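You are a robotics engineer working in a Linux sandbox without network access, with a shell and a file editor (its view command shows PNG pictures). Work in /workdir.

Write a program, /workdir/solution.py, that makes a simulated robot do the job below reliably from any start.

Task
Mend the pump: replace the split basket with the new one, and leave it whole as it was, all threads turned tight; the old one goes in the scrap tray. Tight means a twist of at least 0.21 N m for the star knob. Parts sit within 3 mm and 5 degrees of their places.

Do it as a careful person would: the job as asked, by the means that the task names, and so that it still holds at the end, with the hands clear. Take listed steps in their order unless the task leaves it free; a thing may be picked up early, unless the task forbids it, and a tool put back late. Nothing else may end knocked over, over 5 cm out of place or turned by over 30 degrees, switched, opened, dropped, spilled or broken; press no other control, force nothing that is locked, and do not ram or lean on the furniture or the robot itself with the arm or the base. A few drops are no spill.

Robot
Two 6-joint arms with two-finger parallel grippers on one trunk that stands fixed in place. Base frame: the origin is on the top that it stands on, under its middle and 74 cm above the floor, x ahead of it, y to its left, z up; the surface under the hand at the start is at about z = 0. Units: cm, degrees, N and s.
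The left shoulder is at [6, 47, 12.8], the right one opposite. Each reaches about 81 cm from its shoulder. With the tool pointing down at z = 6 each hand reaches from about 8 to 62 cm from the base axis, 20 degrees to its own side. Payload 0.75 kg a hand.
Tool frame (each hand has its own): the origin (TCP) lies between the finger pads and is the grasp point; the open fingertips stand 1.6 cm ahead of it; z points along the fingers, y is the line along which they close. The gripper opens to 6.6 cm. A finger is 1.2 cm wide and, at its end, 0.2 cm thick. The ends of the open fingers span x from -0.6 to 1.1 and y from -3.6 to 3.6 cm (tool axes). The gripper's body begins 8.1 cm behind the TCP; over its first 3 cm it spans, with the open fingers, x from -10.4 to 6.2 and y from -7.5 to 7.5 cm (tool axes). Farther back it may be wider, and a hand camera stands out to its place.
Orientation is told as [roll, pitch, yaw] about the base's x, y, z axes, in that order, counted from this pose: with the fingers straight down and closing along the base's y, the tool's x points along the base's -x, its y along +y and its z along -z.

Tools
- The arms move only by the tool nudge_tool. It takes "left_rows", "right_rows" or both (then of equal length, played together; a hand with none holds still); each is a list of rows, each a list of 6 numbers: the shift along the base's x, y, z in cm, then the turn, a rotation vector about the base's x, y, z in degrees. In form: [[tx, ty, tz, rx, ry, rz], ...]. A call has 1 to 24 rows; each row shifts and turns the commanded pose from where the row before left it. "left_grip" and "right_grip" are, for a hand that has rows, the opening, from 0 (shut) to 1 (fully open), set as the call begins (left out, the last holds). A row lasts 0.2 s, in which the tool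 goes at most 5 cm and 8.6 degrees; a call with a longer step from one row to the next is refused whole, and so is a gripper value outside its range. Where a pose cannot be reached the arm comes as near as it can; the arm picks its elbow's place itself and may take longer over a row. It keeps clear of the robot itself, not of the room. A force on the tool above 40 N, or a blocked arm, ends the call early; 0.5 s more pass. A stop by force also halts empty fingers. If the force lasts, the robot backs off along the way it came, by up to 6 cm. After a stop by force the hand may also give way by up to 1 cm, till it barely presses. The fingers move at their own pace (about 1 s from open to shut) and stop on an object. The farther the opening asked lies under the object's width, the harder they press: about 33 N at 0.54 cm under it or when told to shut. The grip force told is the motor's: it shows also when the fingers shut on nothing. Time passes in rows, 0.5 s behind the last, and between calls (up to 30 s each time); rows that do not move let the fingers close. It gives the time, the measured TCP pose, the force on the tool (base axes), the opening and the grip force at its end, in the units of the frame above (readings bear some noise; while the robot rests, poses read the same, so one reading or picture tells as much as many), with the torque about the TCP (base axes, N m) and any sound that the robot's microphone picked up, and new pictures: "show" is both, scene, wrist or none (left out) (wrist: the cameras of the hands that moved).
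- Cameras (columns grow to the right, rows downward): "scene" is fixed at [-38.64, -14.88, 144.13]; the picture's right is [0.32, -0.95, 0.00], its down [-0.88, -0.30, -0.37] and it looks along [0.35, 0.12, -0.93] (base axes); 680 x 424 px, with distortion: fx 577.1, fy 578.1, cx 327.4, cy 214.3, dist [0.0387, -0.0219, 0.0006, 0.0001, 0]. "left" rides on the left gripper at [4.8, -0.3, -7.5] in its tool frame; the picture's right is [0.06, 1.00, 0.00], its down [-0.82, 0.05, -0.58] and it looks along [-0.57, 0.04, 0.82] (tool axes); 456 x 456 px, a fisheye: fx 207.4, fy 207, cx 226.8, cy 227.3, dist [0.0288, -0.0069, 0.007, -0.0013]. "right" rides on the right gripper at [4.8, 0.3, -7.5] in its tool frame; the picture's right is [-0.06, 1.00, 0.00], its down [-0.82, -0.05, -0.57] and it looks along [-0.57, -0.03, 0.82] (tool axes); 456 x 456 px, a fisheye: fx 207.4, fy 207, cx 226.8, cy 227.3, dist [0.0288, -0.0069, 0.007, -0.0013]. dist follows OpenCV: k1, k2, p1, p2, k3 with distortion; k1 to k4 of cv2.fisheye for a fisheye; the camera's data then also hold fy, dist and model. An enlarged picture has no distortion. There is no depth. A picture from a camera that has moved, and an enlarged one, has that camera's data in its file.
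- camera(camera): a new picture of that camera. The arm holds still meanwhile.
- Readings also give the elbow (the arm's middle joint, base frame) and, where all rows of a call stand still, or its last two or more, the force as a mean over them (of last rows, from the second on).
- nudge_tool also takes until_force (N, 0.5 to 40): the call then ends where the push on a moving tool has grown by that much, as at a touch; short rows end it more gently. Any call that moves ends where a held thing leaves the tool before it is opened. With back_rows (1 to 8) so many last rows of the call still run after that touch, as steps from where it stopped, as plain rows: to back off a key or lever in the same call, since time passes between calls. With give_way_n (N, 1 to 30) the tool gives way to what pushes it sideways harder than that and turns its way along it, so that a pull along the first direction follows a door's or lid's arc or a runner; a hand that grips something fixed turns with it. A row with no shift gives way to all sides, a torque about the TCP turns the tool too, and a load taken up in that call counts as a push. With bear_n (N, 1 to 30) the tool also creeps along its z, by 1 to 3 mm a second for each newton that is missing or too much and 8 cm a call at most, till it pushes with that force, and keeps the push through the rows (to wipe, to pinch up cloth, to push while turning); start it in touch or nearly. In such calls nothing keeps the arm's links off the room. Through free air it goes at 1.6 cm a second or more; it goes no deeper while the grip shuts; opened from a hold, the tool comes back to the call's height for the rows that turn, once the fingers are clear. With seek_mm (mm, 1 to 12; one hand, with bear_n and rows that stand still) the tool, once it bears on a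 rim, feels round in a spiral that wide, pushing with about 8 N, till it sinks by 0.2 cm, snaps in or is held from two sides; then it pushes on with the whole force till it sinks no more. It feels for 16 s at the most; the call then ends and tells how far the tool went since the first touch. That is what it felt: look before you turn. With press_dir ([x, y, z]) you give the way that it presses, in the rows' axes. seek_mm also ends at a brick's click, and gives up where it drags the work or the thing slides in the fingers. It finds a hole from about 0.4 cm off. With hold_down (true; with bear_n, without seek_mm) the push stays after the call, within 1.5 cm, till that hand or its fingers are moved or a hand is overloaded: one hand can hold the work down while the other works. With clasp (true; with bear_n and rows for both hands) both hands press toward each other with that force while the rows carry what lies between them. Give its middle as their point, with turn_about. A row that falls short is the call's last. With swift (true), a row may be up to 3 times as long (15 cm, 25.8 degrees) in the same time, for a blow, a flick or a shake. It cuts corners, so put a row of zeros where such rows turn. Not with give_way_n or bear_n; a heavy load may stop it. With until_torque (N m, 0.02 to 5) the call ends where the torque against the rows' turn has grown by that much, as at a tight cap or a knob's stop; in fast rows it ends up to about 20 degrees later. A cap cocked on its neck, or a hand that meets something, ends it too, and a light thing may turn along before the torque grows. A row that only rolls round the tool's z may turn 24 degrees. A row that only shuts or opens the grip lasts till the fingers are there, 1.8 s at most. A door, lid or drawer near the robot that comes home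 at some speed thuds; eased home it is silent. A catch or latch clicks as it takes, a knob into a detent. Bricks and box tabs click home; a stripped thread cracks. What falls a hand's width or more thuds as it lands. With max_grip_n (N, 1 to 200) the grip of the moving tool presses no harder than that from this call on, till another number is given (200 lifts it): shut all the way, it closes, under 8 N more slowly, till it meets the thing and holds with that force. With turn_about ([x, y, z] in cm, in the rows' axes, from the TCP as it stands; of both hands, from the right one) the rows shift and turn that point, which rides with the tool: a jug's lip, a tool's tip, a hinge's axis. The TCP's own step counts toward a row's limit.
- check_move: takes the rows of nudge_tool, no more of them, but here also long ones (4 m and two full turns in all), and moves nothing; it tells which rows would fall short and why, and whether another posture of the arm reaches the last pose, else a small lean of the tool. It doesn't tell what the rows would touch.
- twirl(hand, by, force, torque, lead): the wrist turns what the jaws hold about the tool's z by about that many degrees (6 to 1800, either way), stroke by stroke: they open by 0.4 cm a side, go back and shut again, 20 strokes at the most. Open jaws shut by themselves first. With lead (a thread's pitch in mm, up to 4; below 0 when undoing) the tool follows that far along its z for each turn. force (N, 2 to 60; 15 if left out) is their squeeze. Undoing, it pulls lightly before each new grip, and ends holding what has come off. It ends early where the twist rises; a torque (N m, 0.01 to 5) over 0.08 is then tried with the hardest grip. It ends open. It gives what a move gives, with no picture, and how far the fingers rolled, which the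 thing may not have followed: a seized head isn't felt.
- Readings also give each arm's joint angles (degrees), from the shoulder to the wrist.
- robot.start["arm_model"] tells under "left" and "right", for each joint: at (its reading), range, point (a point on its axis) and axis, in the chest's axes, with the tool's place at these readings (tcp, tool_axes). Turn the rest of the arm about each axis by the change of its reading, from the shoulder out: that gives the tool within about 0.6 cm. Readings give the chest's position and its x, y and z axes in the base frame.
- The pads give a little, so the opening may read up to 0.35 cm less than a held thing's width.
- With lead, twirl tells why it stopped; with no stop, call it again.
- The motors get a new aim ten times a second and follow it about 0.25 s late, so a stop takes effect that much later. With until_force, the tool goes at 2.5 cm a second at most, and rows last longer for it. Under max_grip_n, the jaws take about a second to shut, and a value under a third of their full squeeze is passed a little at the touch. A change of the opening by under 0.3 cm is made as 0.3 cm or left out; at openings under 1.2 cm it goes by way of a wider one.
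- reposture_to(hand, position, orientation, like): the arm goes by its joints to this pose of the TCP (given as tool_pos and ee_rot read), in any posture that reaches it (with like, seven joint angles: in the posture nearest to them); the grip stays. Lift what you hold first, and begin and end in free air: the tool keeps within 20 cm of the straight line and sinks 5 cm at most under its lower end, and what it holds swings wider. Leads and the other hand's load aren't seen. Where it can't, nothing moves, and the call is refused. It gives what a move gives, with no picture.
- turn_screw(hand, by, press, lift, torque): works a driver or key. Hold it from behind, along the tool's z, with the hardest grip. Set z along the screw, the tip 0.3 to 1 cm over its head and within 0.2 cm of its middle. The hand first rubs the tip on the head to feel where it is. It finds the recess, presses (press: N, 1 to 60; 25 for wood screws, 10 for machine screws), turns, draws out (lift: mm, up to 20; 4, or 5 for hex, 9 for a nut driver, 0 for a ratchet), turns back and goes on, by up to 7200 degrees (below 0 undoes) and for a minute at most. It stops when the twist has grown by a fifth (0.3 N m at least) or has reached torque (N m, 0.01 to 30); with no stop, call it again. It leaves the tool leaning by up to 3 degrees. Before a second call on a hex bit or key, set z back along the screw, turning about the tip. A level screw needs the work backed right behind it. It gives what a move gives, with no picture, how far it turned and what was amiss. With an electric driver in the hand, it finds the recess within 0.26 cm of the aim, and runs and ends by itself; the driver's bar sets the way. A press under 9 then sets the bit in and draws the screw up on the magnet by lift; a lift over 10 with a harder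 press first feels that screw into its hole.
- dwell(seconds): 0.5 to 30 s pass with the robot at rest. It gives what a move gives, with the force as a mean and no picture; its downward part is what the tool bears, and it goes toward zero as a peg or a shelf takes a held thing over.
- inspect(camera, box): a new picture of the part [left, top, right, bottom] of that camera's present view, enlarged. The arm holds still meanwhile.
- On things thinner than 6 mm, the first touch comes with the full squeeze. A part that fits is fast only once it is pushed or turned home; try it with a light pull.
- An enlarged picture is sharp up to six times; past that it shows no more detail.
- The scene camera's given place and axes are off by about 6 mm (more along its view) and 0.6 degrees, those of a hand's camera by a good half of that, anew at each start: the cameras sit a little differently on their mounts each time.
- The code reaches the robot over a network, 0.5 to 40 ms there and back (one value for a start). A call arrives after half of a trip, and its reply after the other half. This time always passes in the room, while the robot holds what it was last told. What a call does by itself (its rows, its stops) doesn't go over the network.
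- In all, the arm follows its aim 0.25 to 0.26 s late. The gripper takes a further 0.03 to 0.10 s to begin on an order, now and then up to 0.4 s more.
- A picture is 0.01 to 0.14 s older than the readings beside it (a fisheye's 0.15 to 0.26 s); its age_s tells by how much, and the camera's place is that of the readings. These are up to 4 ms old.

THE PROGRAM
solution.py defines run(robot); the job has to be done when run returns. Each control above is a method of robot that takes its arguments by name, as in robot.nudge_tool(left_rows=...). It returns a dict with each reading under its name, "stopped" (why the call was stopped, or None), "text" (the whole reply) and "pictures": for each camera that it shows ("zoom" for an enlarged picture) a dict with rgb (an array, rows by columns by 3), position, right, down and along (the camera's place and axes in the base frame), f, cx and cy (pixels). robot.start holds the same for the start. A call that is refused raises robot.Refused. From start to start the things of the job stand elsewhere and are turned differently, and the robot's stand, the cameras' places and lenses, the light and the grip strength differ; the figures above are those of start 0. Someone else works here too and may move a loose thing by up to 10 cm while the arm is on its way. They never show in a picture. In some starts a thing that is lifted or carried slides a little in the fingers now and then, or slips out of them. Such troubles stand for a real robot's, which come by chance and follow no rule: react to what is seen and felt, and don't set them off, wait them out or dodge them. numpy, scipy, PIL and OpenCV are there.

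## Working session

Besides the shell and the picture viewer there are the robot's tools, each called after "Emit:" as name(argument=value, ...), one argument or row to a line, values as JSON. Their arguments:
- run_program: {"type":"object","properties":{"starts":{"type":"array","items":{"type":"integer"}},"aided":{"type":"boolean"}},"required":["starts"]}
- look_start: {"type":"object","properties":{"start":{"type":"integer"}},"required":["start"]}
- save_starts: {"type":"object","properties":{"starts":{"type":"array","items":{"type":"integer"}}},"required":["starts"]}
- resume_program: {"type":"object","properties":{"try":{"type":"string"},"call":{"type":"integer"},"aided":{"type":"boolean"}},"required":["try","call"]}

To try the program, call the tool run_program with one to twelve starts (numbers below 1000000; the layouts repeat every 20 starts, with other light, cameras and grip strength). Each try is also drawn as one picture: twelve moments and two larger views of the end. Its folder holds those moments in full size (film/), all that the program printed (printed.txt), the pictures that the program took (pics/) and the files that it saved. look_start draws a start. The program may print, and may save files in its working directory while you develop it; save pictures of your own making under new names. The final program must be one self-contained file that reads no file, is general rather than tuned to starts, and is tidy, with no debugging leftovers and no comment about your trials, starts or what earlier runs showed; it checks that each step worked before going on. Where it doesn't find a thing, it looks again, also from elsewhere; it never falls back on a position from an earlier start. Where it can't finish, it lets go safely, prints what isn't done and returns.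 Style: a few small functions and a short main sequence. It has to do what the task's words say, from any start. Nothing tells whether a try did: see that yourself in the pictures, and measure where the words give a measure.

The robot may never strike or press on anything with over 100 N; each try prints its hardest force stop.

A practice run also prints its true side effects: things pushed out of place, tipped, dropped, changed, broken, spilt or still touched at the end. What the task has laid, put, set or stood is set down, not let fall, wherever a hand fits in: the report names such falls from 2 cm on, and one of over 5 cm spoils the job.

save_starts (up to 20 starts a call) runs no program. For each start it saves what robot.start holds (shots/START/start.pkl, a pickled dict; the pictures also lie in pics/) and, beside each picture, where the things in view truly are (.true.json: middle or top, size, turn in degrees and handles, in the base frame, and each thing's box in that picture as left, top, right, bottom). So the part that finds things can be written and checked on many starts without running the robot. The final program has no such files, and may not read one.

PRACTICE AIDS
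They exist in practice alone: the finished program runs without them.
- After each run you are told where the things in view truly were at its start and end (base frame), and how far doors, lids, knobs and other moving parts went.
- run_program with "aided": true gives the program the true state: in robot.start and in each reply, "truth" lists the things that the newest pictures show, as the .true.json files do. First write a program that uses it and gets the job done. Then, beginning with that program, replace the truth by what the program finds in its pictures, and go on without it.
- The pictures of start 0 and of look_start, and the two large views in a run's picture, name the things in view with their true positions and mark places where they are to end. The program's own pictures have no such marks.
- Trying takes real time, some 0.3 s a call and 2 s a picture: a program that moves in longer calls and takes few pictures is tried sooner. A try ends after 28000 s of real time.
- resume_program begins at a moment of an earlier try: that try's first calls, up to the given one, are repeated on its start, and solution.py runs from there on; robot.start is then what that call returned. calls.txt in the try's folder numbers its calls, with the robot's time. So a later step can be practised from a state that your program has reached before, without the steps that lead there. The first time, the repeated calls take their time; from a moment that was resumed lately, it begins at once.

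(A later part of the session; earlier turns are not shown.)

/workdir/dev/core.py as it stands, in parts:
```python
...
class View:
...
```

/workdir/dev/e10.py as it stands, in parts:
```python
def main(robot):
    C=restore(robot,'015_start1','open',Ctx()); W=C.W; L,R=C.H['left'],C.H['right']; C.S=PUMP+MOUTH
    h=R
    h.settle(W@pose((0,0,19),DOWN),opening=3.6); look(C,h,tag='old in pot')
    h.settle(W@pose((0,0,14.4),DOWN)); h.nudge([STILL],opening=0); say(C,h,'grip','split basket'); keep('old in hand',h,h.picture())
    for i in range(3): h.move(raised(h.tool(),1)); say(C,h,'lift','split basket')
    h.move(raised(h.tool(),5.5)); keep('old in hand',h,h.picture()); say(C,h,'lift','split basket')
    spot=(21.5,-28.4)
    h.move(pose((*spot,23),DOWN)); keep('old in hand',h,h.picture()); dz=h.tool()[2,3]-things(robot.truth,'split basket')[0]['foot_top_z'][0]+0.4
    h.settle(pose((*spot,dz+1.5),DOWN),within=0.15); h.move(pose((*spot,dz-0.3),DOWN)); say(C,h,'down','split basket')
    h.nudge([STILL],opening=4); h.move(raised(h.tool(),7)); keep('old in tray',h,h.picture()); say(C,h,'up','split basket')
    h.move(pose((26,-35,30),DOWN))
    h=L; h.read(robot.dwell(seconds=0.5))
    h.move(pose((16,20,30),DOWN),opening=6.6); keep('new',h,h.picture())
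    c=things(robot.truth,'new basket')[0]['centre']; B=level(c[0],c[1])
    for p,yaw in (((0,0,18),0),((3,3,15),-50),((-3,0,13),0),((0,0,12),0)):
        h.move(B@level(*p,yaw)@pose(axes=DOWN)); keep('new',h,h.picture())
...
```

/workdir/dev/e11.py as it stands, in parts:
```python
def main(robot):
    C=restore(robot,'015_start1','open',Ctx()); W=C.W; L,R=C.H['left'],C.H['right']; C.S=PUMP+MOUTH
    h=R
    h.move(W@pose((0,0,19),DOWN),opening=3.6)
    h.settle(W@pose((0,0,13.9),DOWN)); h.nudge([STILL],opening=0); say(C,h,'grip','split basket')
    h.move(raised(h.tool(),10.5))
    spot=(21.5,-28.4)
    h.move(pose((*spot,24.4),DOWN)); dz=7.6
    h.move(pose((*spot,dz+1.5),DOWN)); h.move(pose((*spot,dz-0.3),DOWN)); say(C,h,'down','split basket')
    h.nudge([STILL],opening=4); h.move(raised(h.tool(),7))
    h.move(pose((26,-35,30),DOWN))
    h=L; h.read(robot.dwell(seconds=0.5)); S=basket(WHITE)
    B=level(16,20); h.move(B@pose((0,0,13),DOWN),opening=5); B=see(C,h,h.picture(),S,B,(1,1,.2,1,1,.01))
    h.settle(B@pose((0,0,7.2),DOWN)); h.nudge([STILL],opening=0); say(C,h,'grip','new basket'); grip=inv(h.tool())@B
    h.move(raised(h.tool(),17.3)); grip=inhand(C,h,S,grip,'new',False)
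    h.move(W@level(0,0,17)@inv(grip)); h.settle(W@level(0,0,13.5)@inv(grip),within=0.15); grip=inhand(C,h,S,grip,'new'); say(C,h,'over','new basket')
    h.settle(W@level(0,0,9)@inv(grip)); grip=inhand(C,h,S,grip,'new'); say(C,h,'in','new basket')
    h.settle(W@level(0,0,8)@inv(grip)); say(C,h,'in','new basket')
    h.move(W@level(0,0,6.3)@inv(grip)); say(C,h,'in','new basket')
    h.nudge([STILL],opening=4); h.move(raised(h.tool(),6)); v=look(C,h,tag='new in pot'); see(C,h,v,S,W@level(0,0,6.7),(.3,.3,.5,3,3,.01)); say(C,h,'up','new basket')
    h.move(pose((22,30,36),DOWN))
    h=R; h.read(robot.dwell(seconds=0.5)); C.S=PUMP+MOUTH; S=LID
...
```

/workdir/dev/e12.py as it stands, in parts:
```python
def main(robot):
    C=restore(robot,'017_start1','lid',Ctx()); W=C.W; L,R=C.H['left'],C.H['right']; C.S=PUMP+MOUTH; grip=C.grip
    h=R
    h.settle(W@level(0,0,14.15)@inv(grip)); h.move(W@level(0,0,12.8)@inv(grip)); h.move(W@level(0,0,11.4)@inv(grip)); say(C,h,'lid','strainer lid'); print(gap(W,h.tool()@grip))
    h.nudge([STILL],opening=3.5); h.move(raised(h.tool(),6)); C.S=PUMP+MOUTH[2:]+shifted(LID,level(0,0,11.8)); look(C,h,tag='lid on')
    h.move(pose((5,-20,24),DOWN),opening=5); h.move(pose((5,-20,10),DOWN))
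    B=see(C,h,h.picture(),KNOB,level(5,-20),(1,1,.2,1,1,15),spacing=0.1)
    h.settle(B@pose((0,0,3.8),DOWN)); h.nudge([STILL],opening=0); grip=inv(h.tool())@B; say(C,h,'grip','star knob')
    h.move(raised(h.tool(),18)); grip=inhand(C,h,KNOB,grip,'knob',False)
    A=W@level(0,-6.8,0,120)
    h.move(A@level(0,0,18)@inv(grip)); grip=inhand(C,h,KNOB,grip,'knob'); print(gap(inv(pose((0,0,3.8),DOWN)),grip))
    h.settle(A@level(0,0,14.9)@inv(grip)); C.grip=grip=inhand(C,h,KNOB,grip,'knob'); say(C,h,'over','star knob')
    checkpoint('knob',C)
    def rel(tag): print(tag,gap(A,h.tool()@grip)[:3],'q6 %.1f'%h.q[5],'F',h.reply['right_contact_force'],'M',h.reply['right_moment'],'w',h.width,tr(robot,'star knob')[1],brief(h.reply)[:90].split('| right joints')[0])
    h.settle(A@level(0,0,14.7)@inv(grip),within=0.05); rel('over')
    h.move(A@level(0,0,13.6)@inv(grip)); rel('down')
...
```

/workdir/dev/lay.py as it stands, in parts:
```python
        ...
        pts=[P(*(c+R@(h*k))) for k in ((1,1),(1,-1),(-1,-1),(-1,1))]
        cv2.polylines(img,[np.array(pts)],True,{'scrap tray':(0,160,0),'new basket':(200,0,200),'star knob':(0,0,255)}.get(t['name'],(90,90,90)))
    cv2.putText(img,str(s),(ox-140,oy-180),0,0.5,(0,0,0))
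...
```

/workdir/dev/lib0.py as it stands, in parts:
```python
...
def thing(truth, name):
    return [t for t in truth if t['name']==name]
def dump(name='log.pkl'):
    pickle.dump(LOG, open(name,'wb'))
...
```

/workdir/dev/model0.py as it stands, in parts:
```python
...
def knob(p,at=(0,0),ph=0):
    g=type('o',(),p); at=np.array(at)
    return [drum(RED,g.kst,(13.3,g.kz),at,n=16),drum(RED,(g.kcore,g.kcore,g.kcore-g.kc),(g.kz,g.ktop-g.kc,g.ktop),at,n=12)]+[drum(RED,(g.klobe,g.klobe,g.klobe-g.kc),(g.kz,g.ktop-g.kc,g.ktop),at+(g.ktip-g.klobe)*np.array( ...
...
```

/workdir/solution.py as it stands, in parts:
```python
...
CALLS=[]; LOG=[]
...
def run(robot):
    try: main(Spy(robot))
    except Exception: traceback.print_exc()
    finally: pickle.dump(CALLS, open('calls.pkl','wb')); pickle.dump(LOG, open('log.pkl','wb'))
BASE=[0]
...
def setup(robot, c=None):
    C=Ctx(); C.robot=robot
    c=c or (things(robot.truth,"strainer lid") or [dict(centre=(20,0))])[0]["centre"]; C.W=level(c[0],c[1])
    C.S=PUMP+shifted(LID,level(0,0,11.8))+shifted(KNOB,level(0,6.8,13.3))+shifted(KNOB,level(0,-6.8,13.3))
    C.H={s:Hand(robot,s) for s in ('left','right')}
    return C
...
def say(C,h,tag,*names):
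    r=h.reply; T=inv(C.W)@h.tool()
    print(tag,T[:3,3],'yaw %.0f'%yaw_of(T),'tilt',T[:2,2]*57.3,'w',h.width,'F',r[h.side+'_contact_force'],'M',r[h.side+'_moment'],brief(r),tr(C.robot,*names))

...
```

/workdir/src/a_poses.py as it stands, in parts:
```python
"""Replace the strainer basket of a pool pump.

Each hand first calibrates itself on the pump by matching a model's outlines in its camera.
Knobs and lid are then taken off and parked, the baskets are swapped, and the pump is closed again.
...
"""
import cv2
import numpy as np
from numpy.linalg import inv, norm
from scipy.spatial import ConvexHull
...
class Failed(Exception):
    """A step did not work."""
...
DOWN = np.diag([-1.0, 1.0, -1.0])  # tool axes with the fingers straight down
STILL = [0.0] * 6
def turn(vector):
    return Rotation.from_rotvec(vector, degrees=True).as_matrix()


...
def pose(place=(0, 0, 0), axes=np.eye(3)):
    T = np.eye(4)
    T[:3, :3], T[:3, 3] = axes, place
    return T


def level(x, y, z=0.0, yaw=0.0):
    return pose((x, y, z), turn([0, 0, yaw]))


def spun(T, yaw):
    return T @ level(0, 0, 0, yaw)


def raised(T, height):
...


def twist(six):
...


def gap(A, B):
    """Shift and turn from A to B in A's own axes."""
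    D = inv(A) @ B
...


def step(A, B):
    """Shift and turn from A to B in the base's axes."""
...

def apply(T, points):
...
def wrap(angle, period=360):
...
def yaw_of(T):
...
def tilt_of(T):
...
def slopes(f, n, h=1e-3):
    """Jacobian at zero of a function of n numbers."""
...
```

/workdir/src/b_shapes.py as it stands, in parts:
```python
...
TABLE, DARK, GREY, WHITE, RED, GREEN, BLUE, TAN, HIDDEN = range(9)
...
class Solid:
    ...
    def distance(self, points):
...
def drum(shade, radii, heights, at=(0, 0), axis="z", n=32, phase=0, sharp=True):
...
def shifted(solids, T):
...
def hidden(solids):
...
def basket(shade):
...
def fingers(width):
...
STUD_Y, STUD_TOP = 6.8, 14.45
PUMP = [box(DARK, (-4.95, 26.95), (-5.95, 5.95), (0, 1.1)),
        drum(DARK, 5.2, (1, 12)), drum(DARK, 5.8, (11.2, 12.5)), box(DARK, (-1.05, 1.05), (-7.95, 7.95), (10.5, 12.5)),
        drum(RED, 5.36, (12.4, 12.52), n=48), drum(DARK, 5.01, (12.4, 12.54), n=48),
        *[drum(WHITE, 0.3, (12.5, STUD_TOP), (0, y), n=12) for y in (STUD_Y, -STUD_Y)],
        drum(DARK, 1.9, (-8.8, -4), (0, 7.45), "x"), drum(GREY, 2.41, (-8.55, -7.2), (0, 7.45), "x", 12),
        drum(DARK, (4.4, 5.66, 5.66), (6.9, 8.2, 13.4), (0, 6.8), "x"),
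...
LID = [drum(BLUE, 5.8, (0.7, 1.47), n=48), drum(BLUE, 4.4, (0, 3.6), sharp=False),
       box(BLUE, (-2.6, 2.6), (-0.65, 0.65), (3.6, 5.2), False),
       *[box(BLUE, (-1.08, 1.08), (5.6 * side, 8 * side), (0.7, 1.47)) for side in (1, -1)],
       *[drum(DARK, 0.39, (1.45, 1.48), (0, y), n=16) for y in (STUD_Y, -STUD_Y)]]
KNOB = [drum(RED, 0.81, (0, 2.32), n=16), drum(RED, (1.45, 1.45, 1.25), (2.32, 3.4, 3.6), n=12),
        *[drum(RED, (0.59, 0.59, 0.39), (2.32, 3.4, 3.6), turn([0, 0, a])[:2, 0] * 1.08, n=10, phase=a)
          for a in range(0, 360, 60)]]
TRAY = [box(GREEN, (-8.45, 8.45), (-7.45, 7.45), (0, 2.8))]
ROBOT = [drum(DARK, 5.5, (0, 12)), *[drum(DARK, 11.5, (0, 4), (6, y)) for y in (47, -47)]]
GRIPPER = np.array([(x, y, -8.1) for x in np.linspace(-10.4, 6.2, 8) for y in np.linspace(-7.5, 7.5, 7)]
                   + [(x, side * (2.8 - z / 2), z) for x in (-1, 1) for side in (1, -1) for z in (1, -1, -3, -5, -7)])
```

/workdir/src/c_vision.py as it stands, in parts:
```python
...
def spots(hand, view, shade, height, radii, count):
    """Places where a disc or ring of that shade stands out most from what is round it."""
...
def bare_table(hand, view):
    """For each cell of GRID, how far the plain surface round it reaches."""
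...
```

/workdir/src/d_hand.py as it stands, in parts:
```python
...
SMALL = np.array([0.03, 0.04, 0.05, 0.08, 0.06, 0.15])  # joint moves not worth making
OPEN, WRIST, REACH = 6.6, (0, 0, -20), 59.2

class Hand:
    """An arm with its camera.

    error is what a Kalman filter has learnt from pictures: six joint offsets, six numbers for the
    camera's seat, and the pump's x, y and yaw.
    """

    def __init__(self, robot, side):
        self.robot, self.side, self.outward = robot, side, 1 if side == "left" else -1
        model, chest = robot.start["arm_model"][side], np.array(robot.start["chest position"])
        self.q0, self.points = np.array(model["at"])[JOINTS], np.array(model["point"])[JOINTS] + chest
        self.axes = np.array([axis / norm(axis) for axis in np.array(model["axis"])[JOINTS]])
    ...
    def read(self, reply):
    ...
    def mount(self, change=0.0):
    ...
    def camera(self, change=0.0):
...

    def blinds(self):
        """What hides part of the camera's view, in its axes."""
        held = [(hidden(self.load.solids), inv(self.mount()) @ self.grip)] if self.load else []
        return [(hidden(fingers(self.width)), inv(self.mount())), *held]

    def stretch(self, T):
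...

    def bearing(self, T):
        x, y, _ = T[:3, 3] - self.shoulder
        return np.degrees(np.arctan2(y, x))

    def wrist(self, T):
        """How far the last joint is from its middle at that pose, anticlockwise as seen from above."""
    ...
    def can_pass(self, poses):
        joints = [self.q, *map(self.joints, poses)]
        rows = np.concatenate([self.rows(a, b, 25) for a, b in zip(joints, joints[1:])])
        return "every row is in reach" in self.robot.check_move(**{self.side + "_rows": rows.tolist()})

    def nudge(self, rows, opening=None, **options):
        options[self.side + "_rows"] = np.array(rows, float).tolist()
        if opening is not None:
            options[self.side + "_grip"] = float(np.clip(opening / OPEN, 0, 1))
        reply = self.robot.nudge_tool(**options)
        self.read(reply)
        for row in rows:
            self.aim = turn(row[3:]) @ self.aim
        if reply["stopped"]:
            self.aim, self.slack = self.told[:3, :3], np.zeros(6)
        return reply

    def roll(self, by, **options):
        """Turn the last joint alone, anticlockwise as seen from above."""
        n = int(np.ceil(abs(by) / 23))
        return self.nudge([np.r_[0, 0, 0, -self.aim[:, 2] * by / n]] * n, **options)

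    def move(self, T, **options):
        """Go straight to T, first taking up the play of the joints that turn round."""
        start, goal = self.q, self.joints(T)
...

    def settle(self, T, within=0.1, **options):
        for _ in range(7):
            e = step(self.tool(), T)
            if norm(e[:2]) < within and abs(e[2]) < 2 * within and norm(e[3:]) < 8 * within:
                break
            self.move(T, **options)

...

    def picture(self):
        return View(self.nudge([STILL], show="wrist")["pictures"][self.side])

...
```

View /workdir/pics/m.png

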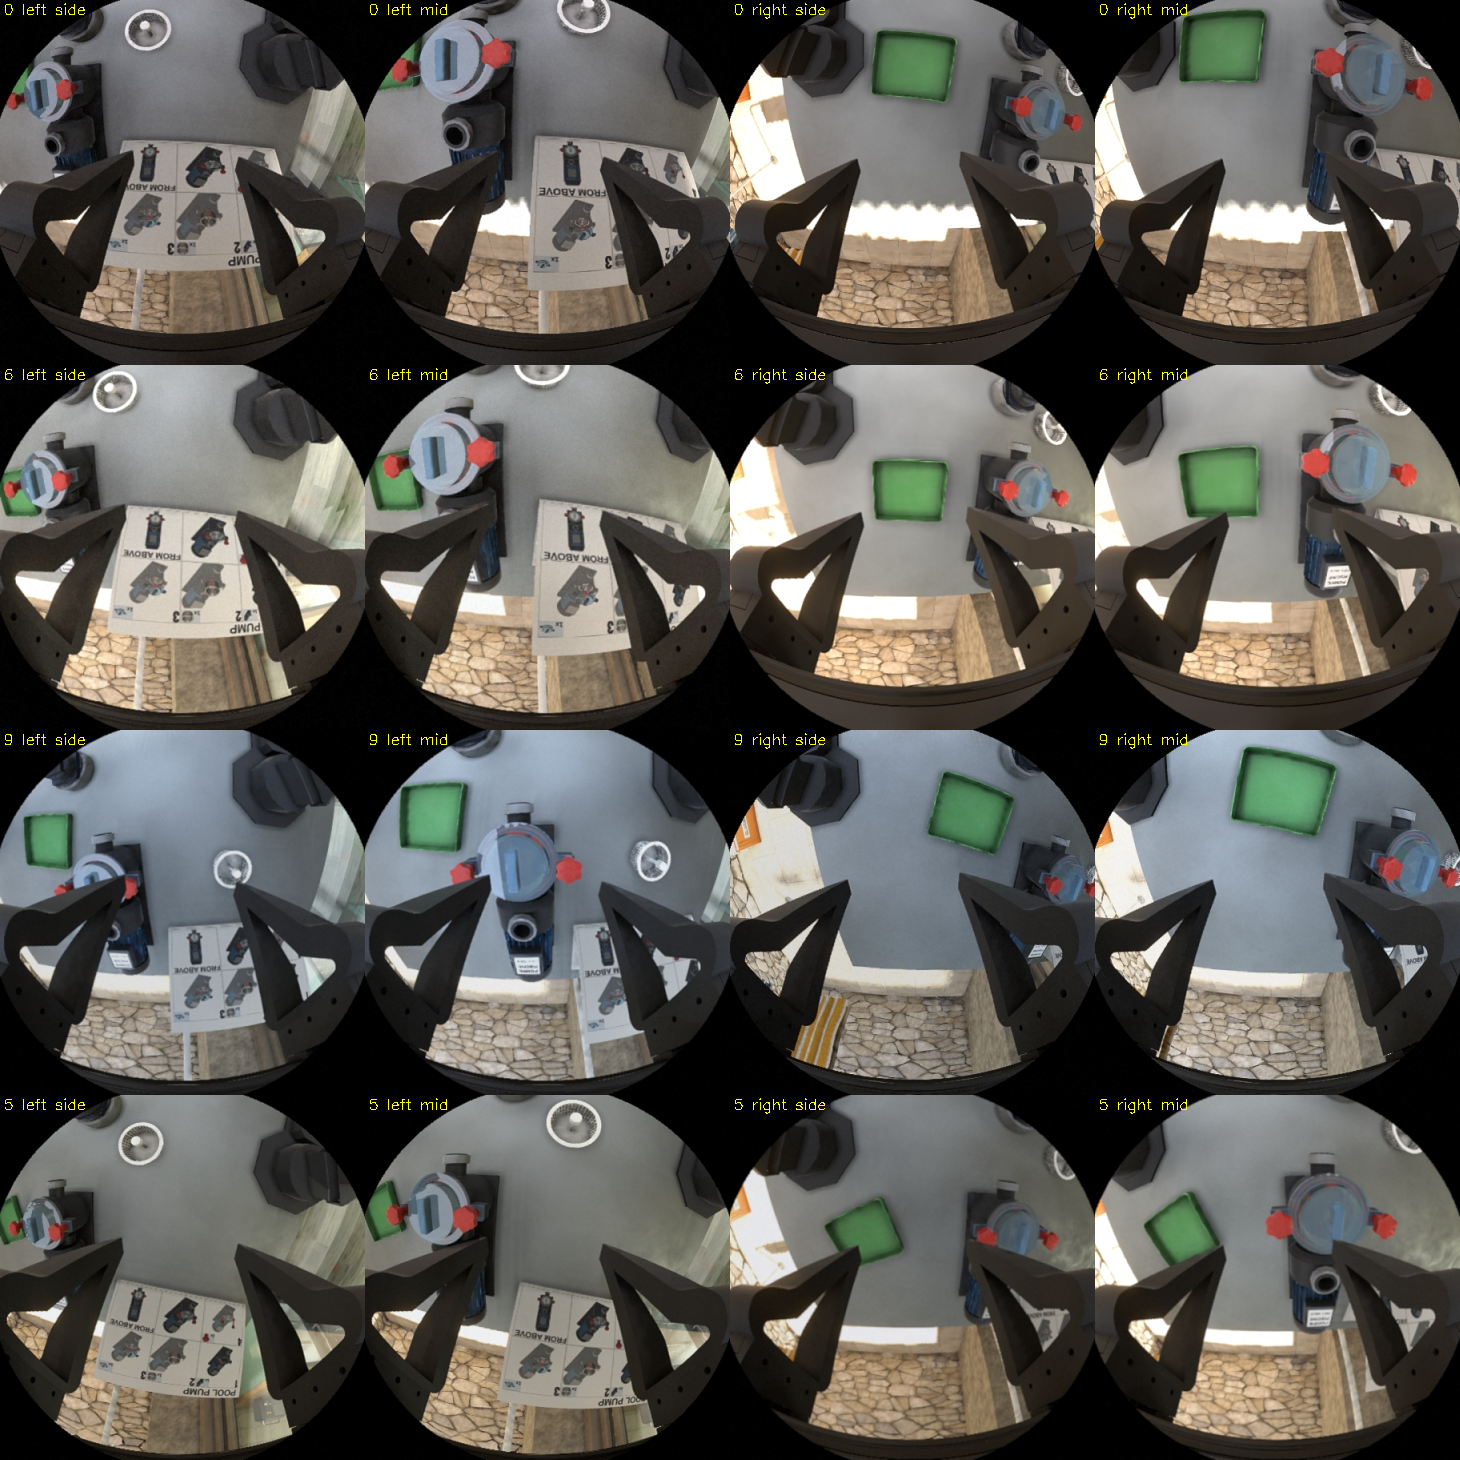

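View /workdir/runs/019_start6/film.png

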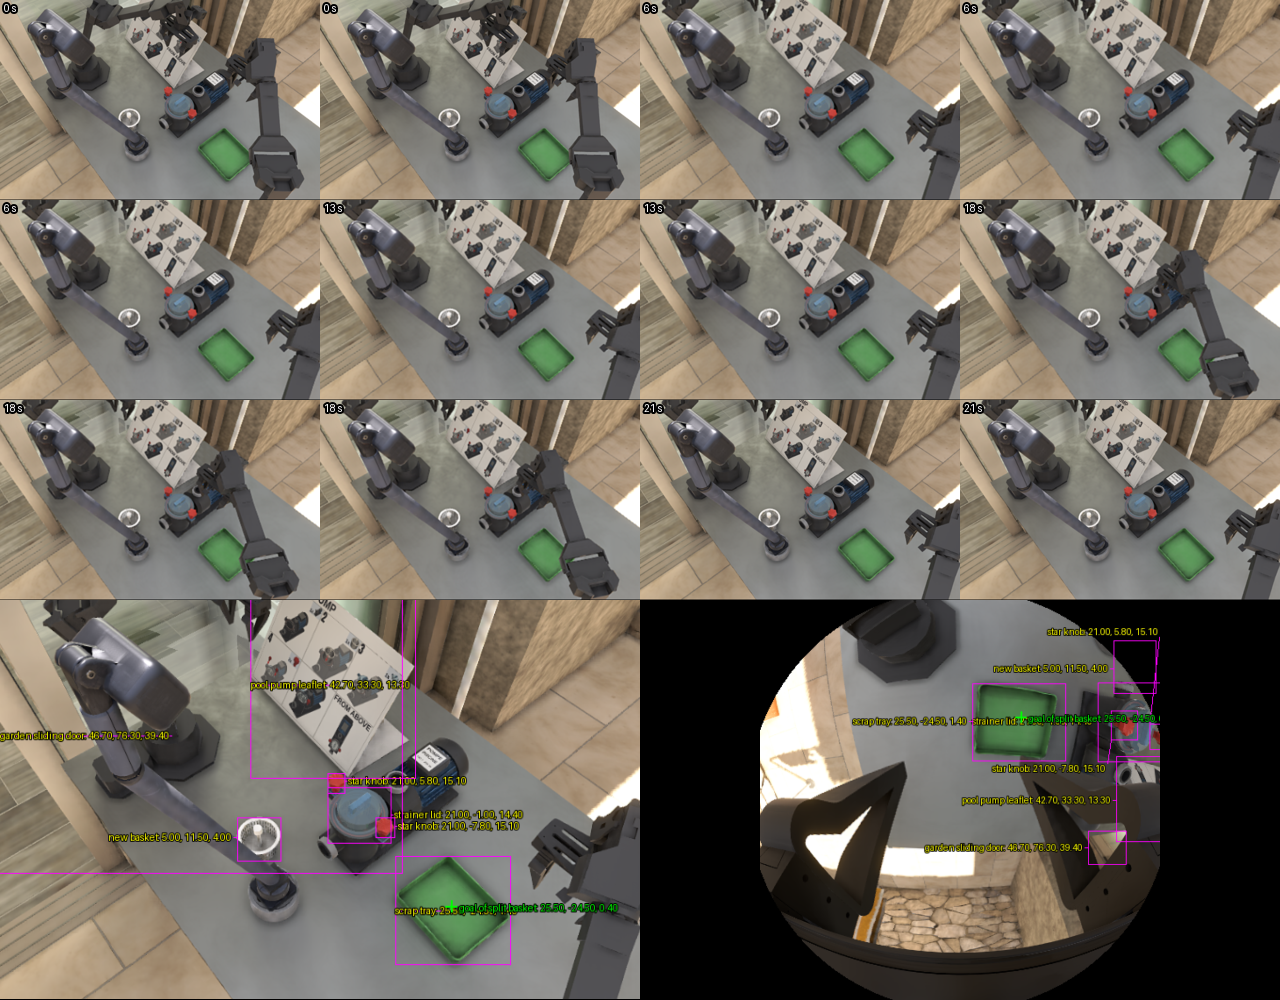

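```bash
cd /workdir; grep -n "spacing" dev/hand.py dev/core.py | head; 
python3 - <<'E'
import re
p='/workdir/src/a_poses.py'; s=open(p).read()
s=s.replace('''import cv2
import numpy as np
''','''from contextlib import suppress
from dataclasses import dataclass
from itertools import permutations

import cv2
import numpy as np
''')
open(p,'w').write(s)
p='/workdir/src/b_shapes.py'; s=open(p).read()
s=s.replace('''ROBOT = [drum(DARK, 5.5, (0, 12)), *[drum(DARK, 11.5, (0, 4), (6, y)) for y in (47, -47)]]''','''ROBOT = [drum(DARK, (6, 5, 2), (0, 12, 30)), *[drum(DARK, (11.5, 11.5, 7), (0, 4, 18), (6, y)) for y in (47, -47)]]''')
open(p,'w').write(s)
p='/workdir/src/d_hand.py'; s=open(p).read()
s=s.replace('''    def blinds(self):
        """What hides part of the camera's view, in its axes."""
        held = [(hidden(self.load.solids), inv(self.mount()) @ self.grip)] if self.load else []
''','''    def blinds(self, but=None):
        """What hides part of the camera's view, in its axes."""
        held = [] if self.load in (None, but) else [(hidden(self.load.solids), inv(self.mount()) @ self.grip)]
''')
s=s.replace('''    def bearing(self, T):''','''    def within_reach(self, T):
        inward = self.shoulder[:2] - T[:2, 3]
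        while self.stretch(T) > REACH and norm(self.shoulder[:2] - T[:2, 3]) > 10:
            T = level(*0.3 * inward / norm(inward)) @ T
        return T

    def aloft(self, T):
        return self.within_reach(raised(T, max(0, TRAVEL - T[2, 3])))

    def bearing(self, T):''')
s=s.replace('OPEN, WRIST, REACH = 6.6, (0, 0, -20), 59.2','''OPEN, WRIST, REACH = 6.6, (0, 0, -20), 58.5
TRAVEL = 24.5  # height of the tool at which any load clears the pump''')
s=s.replace('''            self.aim, self.slack = self.told[:3, :3], np.zeros(6)
        return reply

    def roll(self, by, **options):
        """Turn the last joint alone, anticlockwise as seen from above."""
        n = int(np.ceil(abs(by) / 23))
''','''            self.aim, self.slack = self.told[:3, :3], np.zeros(6)
        if self.load and self.width < 0.4 * self.load.width:
            part, self.load = self.load, None
            raise Failed(f"the {part.name} slipped out of the fingers")
        return reply

    def roll(self, by, stride=23, **options):
        """Turn the last joint alone, anticlockwise as seen from above."""
        n = int(np.ceil(abs(by) / stride))
''')
a=s.index('    def settle('); b=s.index('    def picture(')
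s=s[:a]+'''    def travel(self, T, **options):
        """Go to T, by way of the travelling height unless T is straight above or below."""
        e = step(self.tool(), T)
        for P in (self.aloft(self.tool()), self.aloft(T), T) if norm(e[:2]) > 2 or norm(e[3:]) > 35 else (T,):
            if norm(step(self.tool(), P)) > 0.5 or P is T:
                self.move(P, **options)

    def settle(self, T, within=0.1):
        """Close in on T by the readings."""
        for tries in range(7):
            e = step(self.tool(), T)
            if norm(e[:2]) < within and abs(e[2]) < 2 * within and norm(e[3:]) < 8 * within:
                break
            if tries > 1 and norm(e[:3]) > 0.7:
                raise Failed(f"the {self.side} hand is held up")
            self.move(T)

    def shift(self, up):
        """Move up by that much, and tell how far the hand really went."""
        before = self.tool()
        self.move(raised(before, up))
        return self.tool()[2, 3] - before[2, 3]

    def sink(self, T):
        """Lower the load till something bears it, and tell how far above T that is."""
        while self.tool()[2, 3] > T[2, 3] - 0.8 and self.shift(-0.5) < -0.25:
            pass
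        return self.tool()[2, 3] - T[2, 3]

'''+s[b:]
open(p,'w').write(s)
E
cat > src/e_bench.py <<'E'


# ---------------------------------------------------------------- what is where

LOOKOUTS = [(20, 24, 33, 0), (6, 24, 30, 0), (24, 12, 28, 0), (28, 26, 33, -110), (16, 26, 33, 70), (4, 26, 33, -170)]
MATCH = 0.6                                # share of a thing's outline that has to be found
NEAR, WIDE = (8, 5, 3, 2), (20, 20, 14, 10, 6, 3, 2)  # pixels within which it is sought, round by round


@dataclass(eq=False)
class Part:
    name: str
    solids: list
    mark: tuple               # shade, height and radii of the patch that it is spotted by
    period: int               # it may be gripped and fitted turned by any multiple of this
    hold: float = 0           # height above its foot at which it is gripped
    width: float = 0          # its width there
    entry: tuple = ()         # heights above its seat at which it is lined up
    seat: np.ndarray = None   # its pose on the pump
    fitted: bool = False
    place: np.ndarray = None  # where it last stood


class Bench:
    def __init__(self, robot):
        self.hands = [Hand(robot, side) for side in ("left", "right")]
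        self.knobs = [Part(f"{side} star knob", KNOB, (RED, 3.5, (0, 1.6)), 60, 3.8, 2.8, (4.7, 1.5), level(0, y, 13.3), True)
                      for side, y in (("left", STUD_Y), ("right", -STUD_Y))]
        self.lid = Part("lid", LID, (BLUE, 1.5, (0, 5.8)), 360, 5.35, 1.3, (4.7, 2.35), level(0, 0, 11.8), True)
        self.old, self.new = [Part(name, basket(shade), (shade, 5, (3.7, 4.5)), 15, 7.2, 1.6, (10.5, 6.8, 1.5), level(0, 0, 6.7), fitted)
                              for name, shade, fitted in (("split basket", TAN, True), ("new basket", WHITE, False))]
        self.tray = Part("scrap tray", TRAY, (GREEN, 1.5, (0, 7)), 360)
        self.parts = [*self.knobs, self.lid, self.old, self.new, self.tray]

    def pump(self, but=None):
        outside = [part for part in (self.lid, *self.knobs) if part.fitted and part is not but]
        return PUMP + [solid for part in outside for solid in shifted(part.solids, part.seat)]

    def room(self, hand, points, but):
        """How far the points are from the nearest known thing."""
        loose = [(part.solids, part.place) for part in self.parts
                 if part.place is not None and not part.fitted and part is not but]
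        things = [(self.pump(but), hand.pump()), (ROBOT, np.eye(4)), *loose]
        return np.min([solid.distance(apply(inv(T), points)) for solids, T in things for solid in solids], axis=0)

    def use(self, hand):
        """Get the other hand out of this one's way."""
        for other in self.hands:
            if other is not hand:
                rest(other)
        return hand

    def nearest(self, part):
        return self.use(min(self.hands, key=lambda hand: norm(where(hand, part)[:2, 3] - hand.shoulder[:2])))


def where(hand, part):
    return hand.pump() @ part.seat if part.fitted else part.place


def station(hand, x, y, z, yaw):
    """A tool pose on the hand's own side."""
    return level(x, y * hand.outward, z, yaw * hand.outward) @ pose(axes=DOWN)


def rest(hand):
    T = station(hand, 24, 38, 32, 0)
    if norm(step(hand.tool(), T)[:3]) > 3:
        hand.travel(T)


def views(hand):
    """Pictures from one lookout after another."""
    for lookout in LOOKOUTS:
        hand.travel(station(hand, *lookout), opening=None if hand.load else OPEN)
        yield hand.picture()


def measure(bench, hand, view, part, guess, spread, reaches=(12, *NEAR)):
    """A part's pose near a guess, and the share of its outline that was found."""
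    eye, others = inv(hand.camera()), hand.blinds(but=part)
    if part not in (bench.old, bench.new):  # these show inside the pot, which the model takes as solid
        others.append((bench.pump(but=part), eye @ hand.pump()))
    T, _, share = fit(view, part.solids, eye @ guess, spread, others, reaches, 0.1 if part in bench.knobs else 0.2)
    return inv(eye) @ T, share


def see_pump(bench, hand, view, reaches):
    hand.cov[:6, :6] += 0.1 ** 2 * np.eye(6)
    return hand.sight(view, bench.pump(), lambda e: inv(hand.camera(e)) @ hand.pump(e), hand.blinds(), reaches, 0.3)


def see_load(bench, hand, view):
    """Correct the grip by how the load sits in the fingers."""
    J = slopes(lambda e: gap(hand.grip, twist(e) @ hand.grip), 6)
    spread = J @ np.diag(np.square([0.3, 0.1, 0.3, 1, 4, 1.5])) @ J.T
    T, share = measure(bench, hand, view, hand.load, hand.tool() @ hand.grip, spread)
    if share > MATCH:
        hand.grip = inv(hand.tool()) @ T
    return share > MATCH


def look_at_pump(bench, hand):
    view = hand.picture()
    if not (see_pump(bench, hand, view, NEAR) or see_pump(bench, hand, view, WIDE)):
        raise Failed("the pump is not where it was")
    return view


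def find_pump(bench, hand):
    """Roughly, by a pair of red spots as far apart as its knobs."""
    for view in views(hand):
        eye, found = inv(hand.camera()), []
        for a, b in permutations(spots(hand, view, RED, 16.8, (0, 1.6), 4), 2):
            if abs(norm(a - b) - 2 * STUD_Y) < 2.5:
                guess = level(*(a + b) / 2, 0, np.degrees(np.arctan2(b[0] - a[0], a[1] - b[1])))
                share = fit(view, bench.pump(), eye @ guess, (1, 1, 1, 3, 3, 5), hand.blinds(), WIDE, 0.5)[2]
                found.append((share, *guess[:2, 3], yaw_of(guess)))
        if found and max(found)[0] > MATCH:
            hand.error[12:] = max(found)[1:]
            return
    raise Failed(f"the {hand.side} hand cannot find the pump")


def calibrate(bench, hand):
    """Learn the hand's errors from the pump and its own fingers, seen from three sides."""
    find_pump(bench, hand)
    good = 0
    for yaw in (0, 50, -70, 25, -35, -110):
        hand.travel(hand.within_reach(hand.pump() @ station(hand, 0, STUD_Y, 23, yaw)))
        view = hand.picture()
        if see_pump(bench, hand, view, NEAR if good else WIDE):
            pump = [(bench.pump(), inv(hand.camera()) @ hand.pump())]
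            good += hand.sight(view, fingers(hand.width), lambda e: inv(hand.mount(e)), pump, NEAR if good else (16, 10, 6, 3, 2), 0.1)
        if good == 3:
            return
    raise Failed(f"the {hand.side} hand cannot be calibrated")


def find(bench, hands, part):
    """Look for a part on the table, from one place after another."""
    last = 0 if part.place is None else yaw_of(part.place)
    yaws = [last + yaw for yaw in range(-90, 90, 30) if wrap(yaw, part.period) == yaw]
    for hand in hands:
        for view in views(bench.use(hand)):
            found = [measure(bench, hand, view, part, level(x, y, 0, yaw), (1, 1, 0.4, 1.5, 1.5, 15))
                     for x, y in spots(hand, view, *part.mark, 3) for yaw in yaws]
            T, share = max(found, key=lambda f: f[1], default=(None, 0))
            if share > MATCH:
                part.place, part.fitted = level(*T[:3, 3], yaw_of(T)), False
                return
    raise Failed(f"the {part.name} is not to be found")


def free_place(bench, hand, part):
    """A pose on the bare table, clear of all else, at which the hand can leave a part."""
    radius = max(norm(solid.points[:, :2], axis=1).max() for solid in part.solids)
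    cells = GRID.reshape(-1, 2)
    off = norm(cells - station(hand, 10, 24, 0, 0)[:2, 3], axis=1)
    cells, near, bare = cells[off < 22], off < 22, 0
    room = bench.room(hand, np.c_[cells, np.ones(len(cells))], part) - radius
    for seen, view in enumerate(views(hand)):
        bare = np.maximum(bare, bare_table(hand, view).ravel()[near] - radius)
        spare = np.minimum(bare, room - 2)
        score = np.where(spare > 1, np.minimum(spare, 5) - 0.15 * off[near], -np.inf)
        while (seen or spare.max() > 4) and np.isfinite(score.max()):
            cell = cells[score.argmax()]
            with suppress(Failed):
                return handy(bench, hand, part, level(*cell), grip_for(hand, part), 30)
            score[norm(cells - cell, axis=1) < 4] = -np.inf
    raise Failed(f"there is no room for the {part.name}")
E
cat > src/f_job.py <<'E'


# ---------------------------------------------------------------- handling

PITCH, THREAD = 0.1, 0.6  # a knob's rise for each turn, and from its seat to the start of the thread
TIGHT = 0.36              # twist given to a knob beyond what it takes to spin it


def grip_for(hand, part):
    """The part's pose in the tool's axes; the tool leans as far as it must to reach over the seat."""
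    for lean in range(0, 40, 5):
        tool = pose((0, 0, part.hold), turn([0, -lean, 0]) @ DOWN)
        over = level(*(hand.pump() @ part.seat)[:2, 3], TRAVEL - part.hold)
        if part.period > 15 or hand.stretch(spun(over, hand.bearing(over)) @ tool) < REACH - 0.5:
            break
    return inv(tool)


def handy(bench, hand, part, T, grip, period, wrist=0):
    """The part's pose T, turned by the multiple of period that suits the hand holding it there."""
    options = []
    for yaw in range(0, 360, period):
        tool = spun(T, yaw) @ inv(grip)
        points = apply(tool, GRIPPER)
        room = 3 if T[2, 3] > 5 else bench.room(hand, points, part).min()
        pulled = norm(hand.aloft(tool)[:2, 3] - tool[:2, 3])
        if room > 0.7 and abs(hand.wrist(tool)) < 145:
            options.append((20 * max(0, 3 - room) + 20 * pulled + abs(hand.wrist(tool) - wrist) / 10, yaw))
    for _, yaw in sorted(options)[:10]:
        tool = spun(T, yaw) @ inv(grip)
        if hand.can_pass([hand.aloft(hand.tool()), hand.aloft(tool), tool]):
            return spun(T, yaw)
    raise Failed(f"the {hand.side} hand cannot get at the {part.name}'s place")


def approach(bench, hand, part, grip):
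    """Bring the open hand over a part, going after it if it has been moved; gives its pose."""
    for _ in range(5):
        unscrewing = part.fitted and part in bench.knobs
        guess = handy(bench, hand, part, where(hand, part), grip, part.period, -90 * unscrewing)
        hand.travel(raised(guess @ inv(grip), 4 if part.fitted else 6), opening=part.width + 2.2)
        view = look_at_pump(bench, hand) if part.fitted else hand.picture()
        guess = spun(where(hand, part), yaw_of(guess) - yaw_of(where(hand, part)))
        T, share = measure(bench, hand, view, part, guess, (0.5, 0.5, 0.3, 1, 1, 0.1 if part.period == 15 else 10))
        if share < MATCH:
            find(bench, [hand], part)
        elif part.fitted:
            return spun(guess, gap(guess, T)[5])
        else:
            part.place = level(*T[:3, 3], yaw_of(T))
            if norm(gap(guess, T)[:2]) < 1 and abs(gap(guess, T)[5]) < 20:
                return part.place
    raise Failed(f"the {part.name} does not stay in sight")


def close_on(hand, part):
    hand.nudge([STILL], opening=0)
    if abs(hand.width - part.width) > 0.6:
        raise Failed(f"the fingers did not close on the {part.name}")


def take(bench, hand, part):
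    grip = grip_for(hand, part)
    T = approach(bench, hand, part, grip) @ inv(grip)
    hand.settle(raised(T, 2.2), 0.2)
    hand.settle(T)
    close_on(hand, part)
    if part.fitted and part in bench.knobs:
        unscrew(hand, part, T)
    hand.load, hand.grip = part, grip
    hand.shift(8 if part.period == 15 and part.fitted else 3)
    part.place, part.fitted = T @ grip, False
    hand.move(hand.aloft(hand.tool()))
    see_load(bench, hand, hand.picture())


def let_go(hand):
    part, hand.load = hand.load, None
    part.place = hand.tool() @ hand.grip
    hand.shift(0.3)
    hand.nudge([STILL], opening=part.width + 2.2)
    hand.shift(5)


def stand(bench, hand, T):
    """Set the load down at T on the table or in the tray."""
    part = hand.load
    hand.travel(raised(T @ inv(hand.grip), 5))
    see_load(bench, hand, hand.picture())
    hand.settle(raised(T @ inv(hand.grip), 1.2), 0.3)
    if hand.sink(T @ inv(hand.grip)) > 0.9:
        raise Failed(f"something is in the way of the {part.name}")
    let_go(hand)
    T, share = measure(bench, hand, hand.picture(), part, part.place, (0.5, 0.5, 0.3, 2, 2, 5))
    if share < MATCH:
        raise Failed(f"the {part.name} does not stand where it was put")
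    part.place = level(*T[:3, 3], yaw_of(T))


def scrap(bench, hand):
    """Stand the load in the middle of the tray."""
    part, tray = hand.load, bench.tray
    for _ in range(4):
        T = handy(bench, hand, part, level(*tray.place[:2, 3], 0.4), hand.grip, 15)
        hand.travel(raised(T @ inv(hand.grip), 5))
        place, share = measure(bench, hand, hand.picture(), tray, tray.place, (1, 1, 0.3, 1, 1, 5), (16, 12, *NEAR))
        if share > MATCH and norm(gap(tray.place, place)[:2]) < 2:
            return stand(bench, hand, T)
        find(bench, [hand], tray)
    raise Failed("the scrap tray does not stay in sight")


def lower_into_seat(bench, hand, short=0.0, wrist=0):
    """Line the load up with its seat by the camera, and lower it to so far short of it."""
    part = hand.load
    yaw = gap(hand.pump() @ part.seat, handy(bench, hand, part, hand.pump() @ part.seat, hand.grip, part.period, wrist))[5]

    def tool(height):
        return hand.pump() @ raised(spun(part.seat, yaw), height) @ inv(hand.grip)

    hand.travel(tool(part.entry[0]))
    for height in (*part.entry[1:], part.entry[-1]):
        if not see_load(bench, hand, look_at_pump(bench, hand)):
            raise Failed(f"the {part.name} cannot be made out in the fingers")
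        hand.settle(tool(height))
    if hand.sink(tool(short)) > 0.3:
        raise Failed(f"the {part.name} does not go into its seat")


def check_seat(bench, hand, part):
    view = look_at_pump(bench, hand)
    seat = hand.pump() @ part.seat
    guess = seat if part is bench.lid else spun(seat, yaw_of(part.place) - yaw_of(seat))
    T, share = measure(bench, hand, view, part, guess, (0.3, 0.3, 0.5, 3, 3, 5))
    if share < MATCH or norm(gap(guess, T)[:3]) > 0.3 or tilt_of(T) > 5:
        raise Failed(f"the {part.name} does not sit right")
    part.seat = spun(part.seat, gap(seat, T)[5] * (part in bench.knobs))


def install(bench, hand):
    part = hand.load
    if part in bench.knobs:
        lower_into_seat(bench, hand, THREAD, wrist=100)
        screw_on(hand, part)
    else:
        lower_into_seat(bench, hand)
    let_go(hand)
    part.fitted = True
    check_seat(bench, hand, part)


# ---------------------------------------------------------------- threads

def regrip(hand, knob, T):
    """Open, turn the hand back to T or to where the knob's lobes next allow, and grip again."""
    back = hand.wrist(T) - hand.wrist(hand.tool())
    odd = wrap(back, knob.period)
    hand.nudge([STILL], opening=knob.width + 1.8)
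    hand.roll(back - odd)
    hand.settle(level(*T[:3, 3]) @ level(0, 0, 0, -odd) @ pose(axes=T[:3, :3]), 0.2)
    close_on(hand, knob)


def comes_off(hand):
    before = hand.tool()
    if hand.shift(0.5) > 0.28:
        return True
    hand.shift(-0.5)
    return False


def unscrew(hand, knob, T):
    for stroke in range(1, 20):
        hand.roll(180)
        if comes_off(hand):
            return
        regrip(hand, knob, raised(T, stroke * PITCH / 2))
    raise Failed(f"the {knob.name} does not come off")


def screw_on(hand, knob):
    T = hand.tool()
    hand.shift(0.2)
    hand.roll(-180)
    if comes_off(hand):
        raise Failed(f"the {knob.name} did not catch its thread")
    knob.fitted, idle = True, []
    for stroke in range(1, 20):
        regrip(hand, knob, raised(T, -stroke * PITCH / 2))
        stopped = hand.roll(-180, 23 if stroke < 9 else 8, until_torque=0.15)["stopped"]
        idle.append(abs(hand.moment))
        for _ in range(10 if stopped else 0):
            if abs(hand.moment) > np.median(idle) + TIGHT:
                return
            hand.roll(-4)
    raise Failed(f"the {knob.name} does not get tight")


# ---------------------------------------------------------------- the job

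def transfer(bench, hand, part, put):
    """Take a part and put it somewhere, beginning again where something goes wrong."""
    for _ in range(5):
        try:
            if not hand.load:
                take(bench, hand, part)
            return put(bench, hand)
        except Failed as trouble:
            print(f"Trouble: {trouble}.")
            if hand.load and part.fitted:
                hand.load = None
            if not hand.load:
                hand.nudge([STILL], opening=part.width + 2.2)
            with suppress(Failed):
                hand.move(hand.aloft(hand.tool()))
    raise Failed(f"the {part.name} could not be moved")


def park(bench, part):
    hand = bench.nearest(part)
    place = free_place(bench, hand, part)
    transfer(bench, hand, part, lambda bench, hand: stand(bench, hand, place))


def survey(bench):
    for hand in bench.hands:
        calibrate(bench, bench.use(hand))
    find(bench, bench.hands[::-1], bench.tray)
    find(bench, bench.hands, bench.new)


def steps(bench):
    yield "find the things", lambda: survey(bench)
    for part in (*bench.knobs, bench.lid):
        yield f"take off the {part.name}", lambda part=part: park(bench, part)
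    yield "scrap the split basket", lambda: transfer(bench, bench.nearest(bench.tray), bench.old, scrap)
    for part in (bench.new, bench.lid, *bench.knobs):
        yield f"fit the {part.name}", lambda part=part: transfer(bench, bench.nearest(part), part, install)


def run(robot):
    bench = Bench(robot)
    todo = list(steps(bench))
    try:
        while todo:
            todo[0][1]()
            todo.pop(0)
        print("The pump is mended.")
    except (Failed, robot.Refused) as trouble:
        print(f"Stopped: {trouble}. Not done: {', '.join(name for name, _ in todo)}.")
    for hand in bench.hands:
        with suppress(Failed, robot.Refused):
            if hand.load:
                stand(bench, hand, free_place(bench, hand, hand.load))
            rest(hand)
E
cat > src/z_dev.py <<'E'


# ================================================================ DEV TAIL
import pickle, traceback, time, os
np.set_printoptions(precision=2, suppress=True, linewidth=200)
INFO = {}; CALLS = []; PICS = []; TEXT = []; D = dict(depth=0, base=0, t=0, truth=None, bench=None, seen={})
def say(*a):
    TEXT.append('%4d %5.1f ' % (D['base'] + len(CALLS), D['t']) + '  ' * D['depth'] + ' '.join(map(str, a)))
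class Spy:
    def __init__(s, robot): s._r = robot; s.start = robot.start; s.Refused = robot.Refused; D['truth'] = robot.start.get('truth')
    def __getattr__(s, n):
        f = getattr(s._r, n)
        def g(**kw):
            r = f(**kw); CALLS.append((n, kw, {k: v for k, v in r.items() if k != 'pictures'}))
            D['truth'] = r.get('truth') or D['truth']; D['t'] = r.get('time_s', D['t'])
            if r.get('stopped'): say('!! stopped', r['stopped'])
            if n == 'check_move' and 'every row is in reach' not in r: say('check:', r['text'][:170])
            odd = [l for l in r['text'].split('\n') if any(w in l.lower() for w in ('sound', 'heard', 'short', 'thud', 'click', 'crack'))]
            if odd and n != 'check_move': say('!!', ' | '.join(odd)[:200])
            return r
        return g
_vi = View.__init__
def _view_init(self, picture):
    _vi(self, picture); self.log = dict(pic=picture, fits=[], call=D['base'] + len(CALLS), truth=D['truth'], n=len(PICS)); PICS.append(self.log)
View.__init__ = _view_init
_pic = Hand.picture
def _picture(self):
    v = _pic(self); v.log.update(state=snapshot(D['bench']), side=self.side); return v
Hand.picture = _picture
_fit = fit
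def fit(view, solids, guess, spread, others, reaches, spacing):
    INFO.clear(); T, cov, share = _fit(view, solids, guess, spread, others, reaches, spacing)
    view.log['fits'].append(dict(INFO, share=share, T=T, guess=guess, n=len(solids))); INFO['share'] = share; INFO['pic'] = view.log['n']
    return T, cov, share
def snapshot(b):
    return dict(hands=[{k: (v.name if k == 'load' and v else v.copy() if hasattr(v, 'copy') else v) for k, v in vars(h).items() if k != 'robot'} for h in b.hands],
                parts=[{k: getattr(p, k) for k in ('seat', 'fitted', 'place')} for p in b.parts])
def revive(state, robot):
    init = Hand.__init__; Hand.__init__ = lambda *a: None; b = Bench(robot); Hand.__init__ = init
    for p, d in zip(b.parts, state['parts']): vars(p).update(d)
    for h, d in zip(b.hands, state['hands']):
        vars(h).update(d); h.robot = robot; h.load = next((p for p in b.parts if p.name == d['load']), None)
    return b
def short(x):
    if isinstance(x, Hand): return x.side
    if isinstance(x, Part): return x.name
    if isinstance(x, np.ndarray) and x.shape == (4, 4): return '(%.2f %.2f %.2f y%.0f t%.1f)' % (*x[:3, 3], yaw_of(x), min(tilt_of(x), 180 - tilt_of(x)))
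    if isinstance(x, (float, np.floating)): return '%.2f' % x
    if isinstance(x, tuple): return ' '.join(short(y) for y in x)
    return str(x) if isinstance(x, (int, bool, np.bool_)) else ''
def true_state():
    out = []
    for t in D['truth'] or []:
        if t['name'] in ('star knob', 'strainer lid', 'new basket', 'split basket', 'scrap tray', 'pool pump'):
            out.append((t['name'], t['centre'], t['foot_top_z'][0], t['yaw'], t['tilt']))
    new = [o for o in out if repr(o) not in D['seen']]; D['seen'] = {repr(o) for o in out} | {k for k in D['seen'] if not any(o[0] in k for o in out)}
    if new: say('   TRUE', '; '.join('%s %s foot %s yaw %s tilt %s' % o for o in new))
def traced(name, owner=None, nest=True):
    f = getattr(owner, name) if owner else globals()[name]
    def g(*a, **k):
        head = name + ' ' + ' '.join(filter(None, map(short, a)))
        if nest: say(head); D['depth'] += 1
        try: r = f(*a, **k)
        except Exception as e:
            say('FAILED', name, e); raise
        finally: D['depth'] -= nest
        hand = next((x for x in a if isinstance(x, Hand)), None)
        if not nest: say(name if name != 'measure' else head.split(' (')[0], '->', short(r), EXTRA.get(name, lambda *a: '')(hand, a, r))
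        if name in ('take', 'stand', 'install', 'find', 'close_on', 'see_load', 'sink', 'approach'): true_state()
        return r
    setattr(owner, name, g) if owner else globals().__setitem__(name, g)
EXTRA = dict(see_pump=lambda h, a, r: 'q%.2f pic%d tool %s' % (INFO['share'], INFO['pic'], short(inv(h.pump()) @ h.tool())),
             measure=lambda h, a, r: 'pic%d d %s' % (INFO['pic'], gap(a[4], r[0])),
             see_load=lambda h, a, r: 'off %s' % gap(np.eye(4), h.grip @ inv(grip_for(h, h.load))),
             close_on=lambda h, a, r: 'w %.2f %s' % (h.width, short(inv(h.pump()) @ h.tool())),
             roll=lambda h, a, r: 'by %.0f q6 %.0f M %.2f' % (a[1], h.q[5], h.moment),
             sink=lambda h, a, r: 'e %s F %s' % (step(a[1], h.tool()), CALLS[-1][2][h.side + '_contact_force']),
             settle=lambda h, a, r: 'e %s' % step(a[1], h.tool()),
             sight=lambda h, a, r: 'q%.2f err %s' % (INFO['share'], h.error))
for n in ('calibrate', 'find_pump', 'find', 'free_place', 'take', 'approach', 'stand', 'scrap', 'install', 'lower_into_seat', 'check_seat', 'unscrew', 'screw_on', 'transfer', 'let_go'): traced(n)
for n in ('measure', 'see_pump', 'see_load', 'handy', 'close_on'): traced(n, nest=False)
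for n in ('sink', 'roll', 'settle', 'shift'): traced(n, Hand, nest=False)
RESUME = None  #RESUME
STOP = None  #STOP
_steps, _run, _Bench = steps, run, Bench
def steps(bench):
    D['bench'] = bench
    for k, (name, action) in enumerate(_steps(bench)):
        def act(k=k, name=name, action=action):
            pickle.dump((D['base'] + len(CALLS), snapshot(bench)), open(f'ck{k}.pkl', 'wb')); say('=== STEP', k, name); action()
            if k == 0: say('errors', *[h.error for h in bench.hands])
        if (not RESUME or k >= RESUME[1]) and (STOP is None or k <= STOP): yield name, act
def run(robot):
    global Bench
    robot = Spy(robot); t0 = time.process_time()
    if RESUME:
        D['base'], state = pickle.load(open(f'/workdir/runs/{RESUME[0]}/ck{RESUME[1]}.pkl', 'rb')); b = revive(state, robot); Bench = lambda r: b
    try: _run(robot)
    except Exception: traceback.print_exc(); TEXT.append(traceback.format_exc())
    finally:
        print('t %.0f cpu %.0f calls %d pics %d' % (D['t'], time.process_time() - t0, len(CALLS), len(PICS)))
        open('log.txt', 'w').write('\n'.join(TEXT) + '\n'); pickle.dump(CALLS, open('calls.pkl', 'wb')); pickle.dump(PICS, open('pics.pkl', 'wb'))
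E
cat > build.py <<'E'
import sys,glob,re
args=dict(a.split('=') if '=' in a else (a,1) for a in sys.argv[1:])
s=''.join(open(f).read() for f in sorted(glob.glob('/workdir/src/[a-y]_*.py')))
if 'final' in args:
    s=''.join(l for l in s.splitlines(True) if not l.rstrip().endswith('# dev'))
else:
    z=open('/workdir/src/z_dev.py').read()
    if 'resume' in args:
        r,k=args['resume'].split(':'); z=z.replace('RESUME = None',f'RESUME = ({r!r},{k})')
        import pickle; print('call',pickle.load(open(f'/workdir/runs/{r}/ck{k}.pkl','rb'))[0])
    if 'stop' in args: z=z.replace('STOP = None','STOP = '+args['stop'])
    s+=z
    if 'extra' in args: s+=open(args['extra']).read()
open(args.get('out','/workdir/solution.py'),'w').write(s); compile(s,'solution.py','exec'); print(len(s.splitlines()),'lines')
E
python3 build.py stop=0
```

```text
dev/core.py:100:    def outline(self, eye, spacing):
dev/core.py:103:        n = np.ceil(norm(self.pts[e[:, 0]] - self.pts[e[:, 1]], axis=1) / spacing).astype(int)
dev/core.py:171:def edges(view, solids, T, others, spacing):
dev/core.py:176:            e, t = solid.outline(inv(T)[:3, 3], spacing)
dev/core.py:205:def fit(view, solids, guess, spread, others=(), reaches=(8, 5, 3, 2), spacing=0.35, start=None, info=None):
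dev/core.py:210:        X, uv, normal, weights, own = edges(view, solids, T, others, spacing)
1062 lines
```

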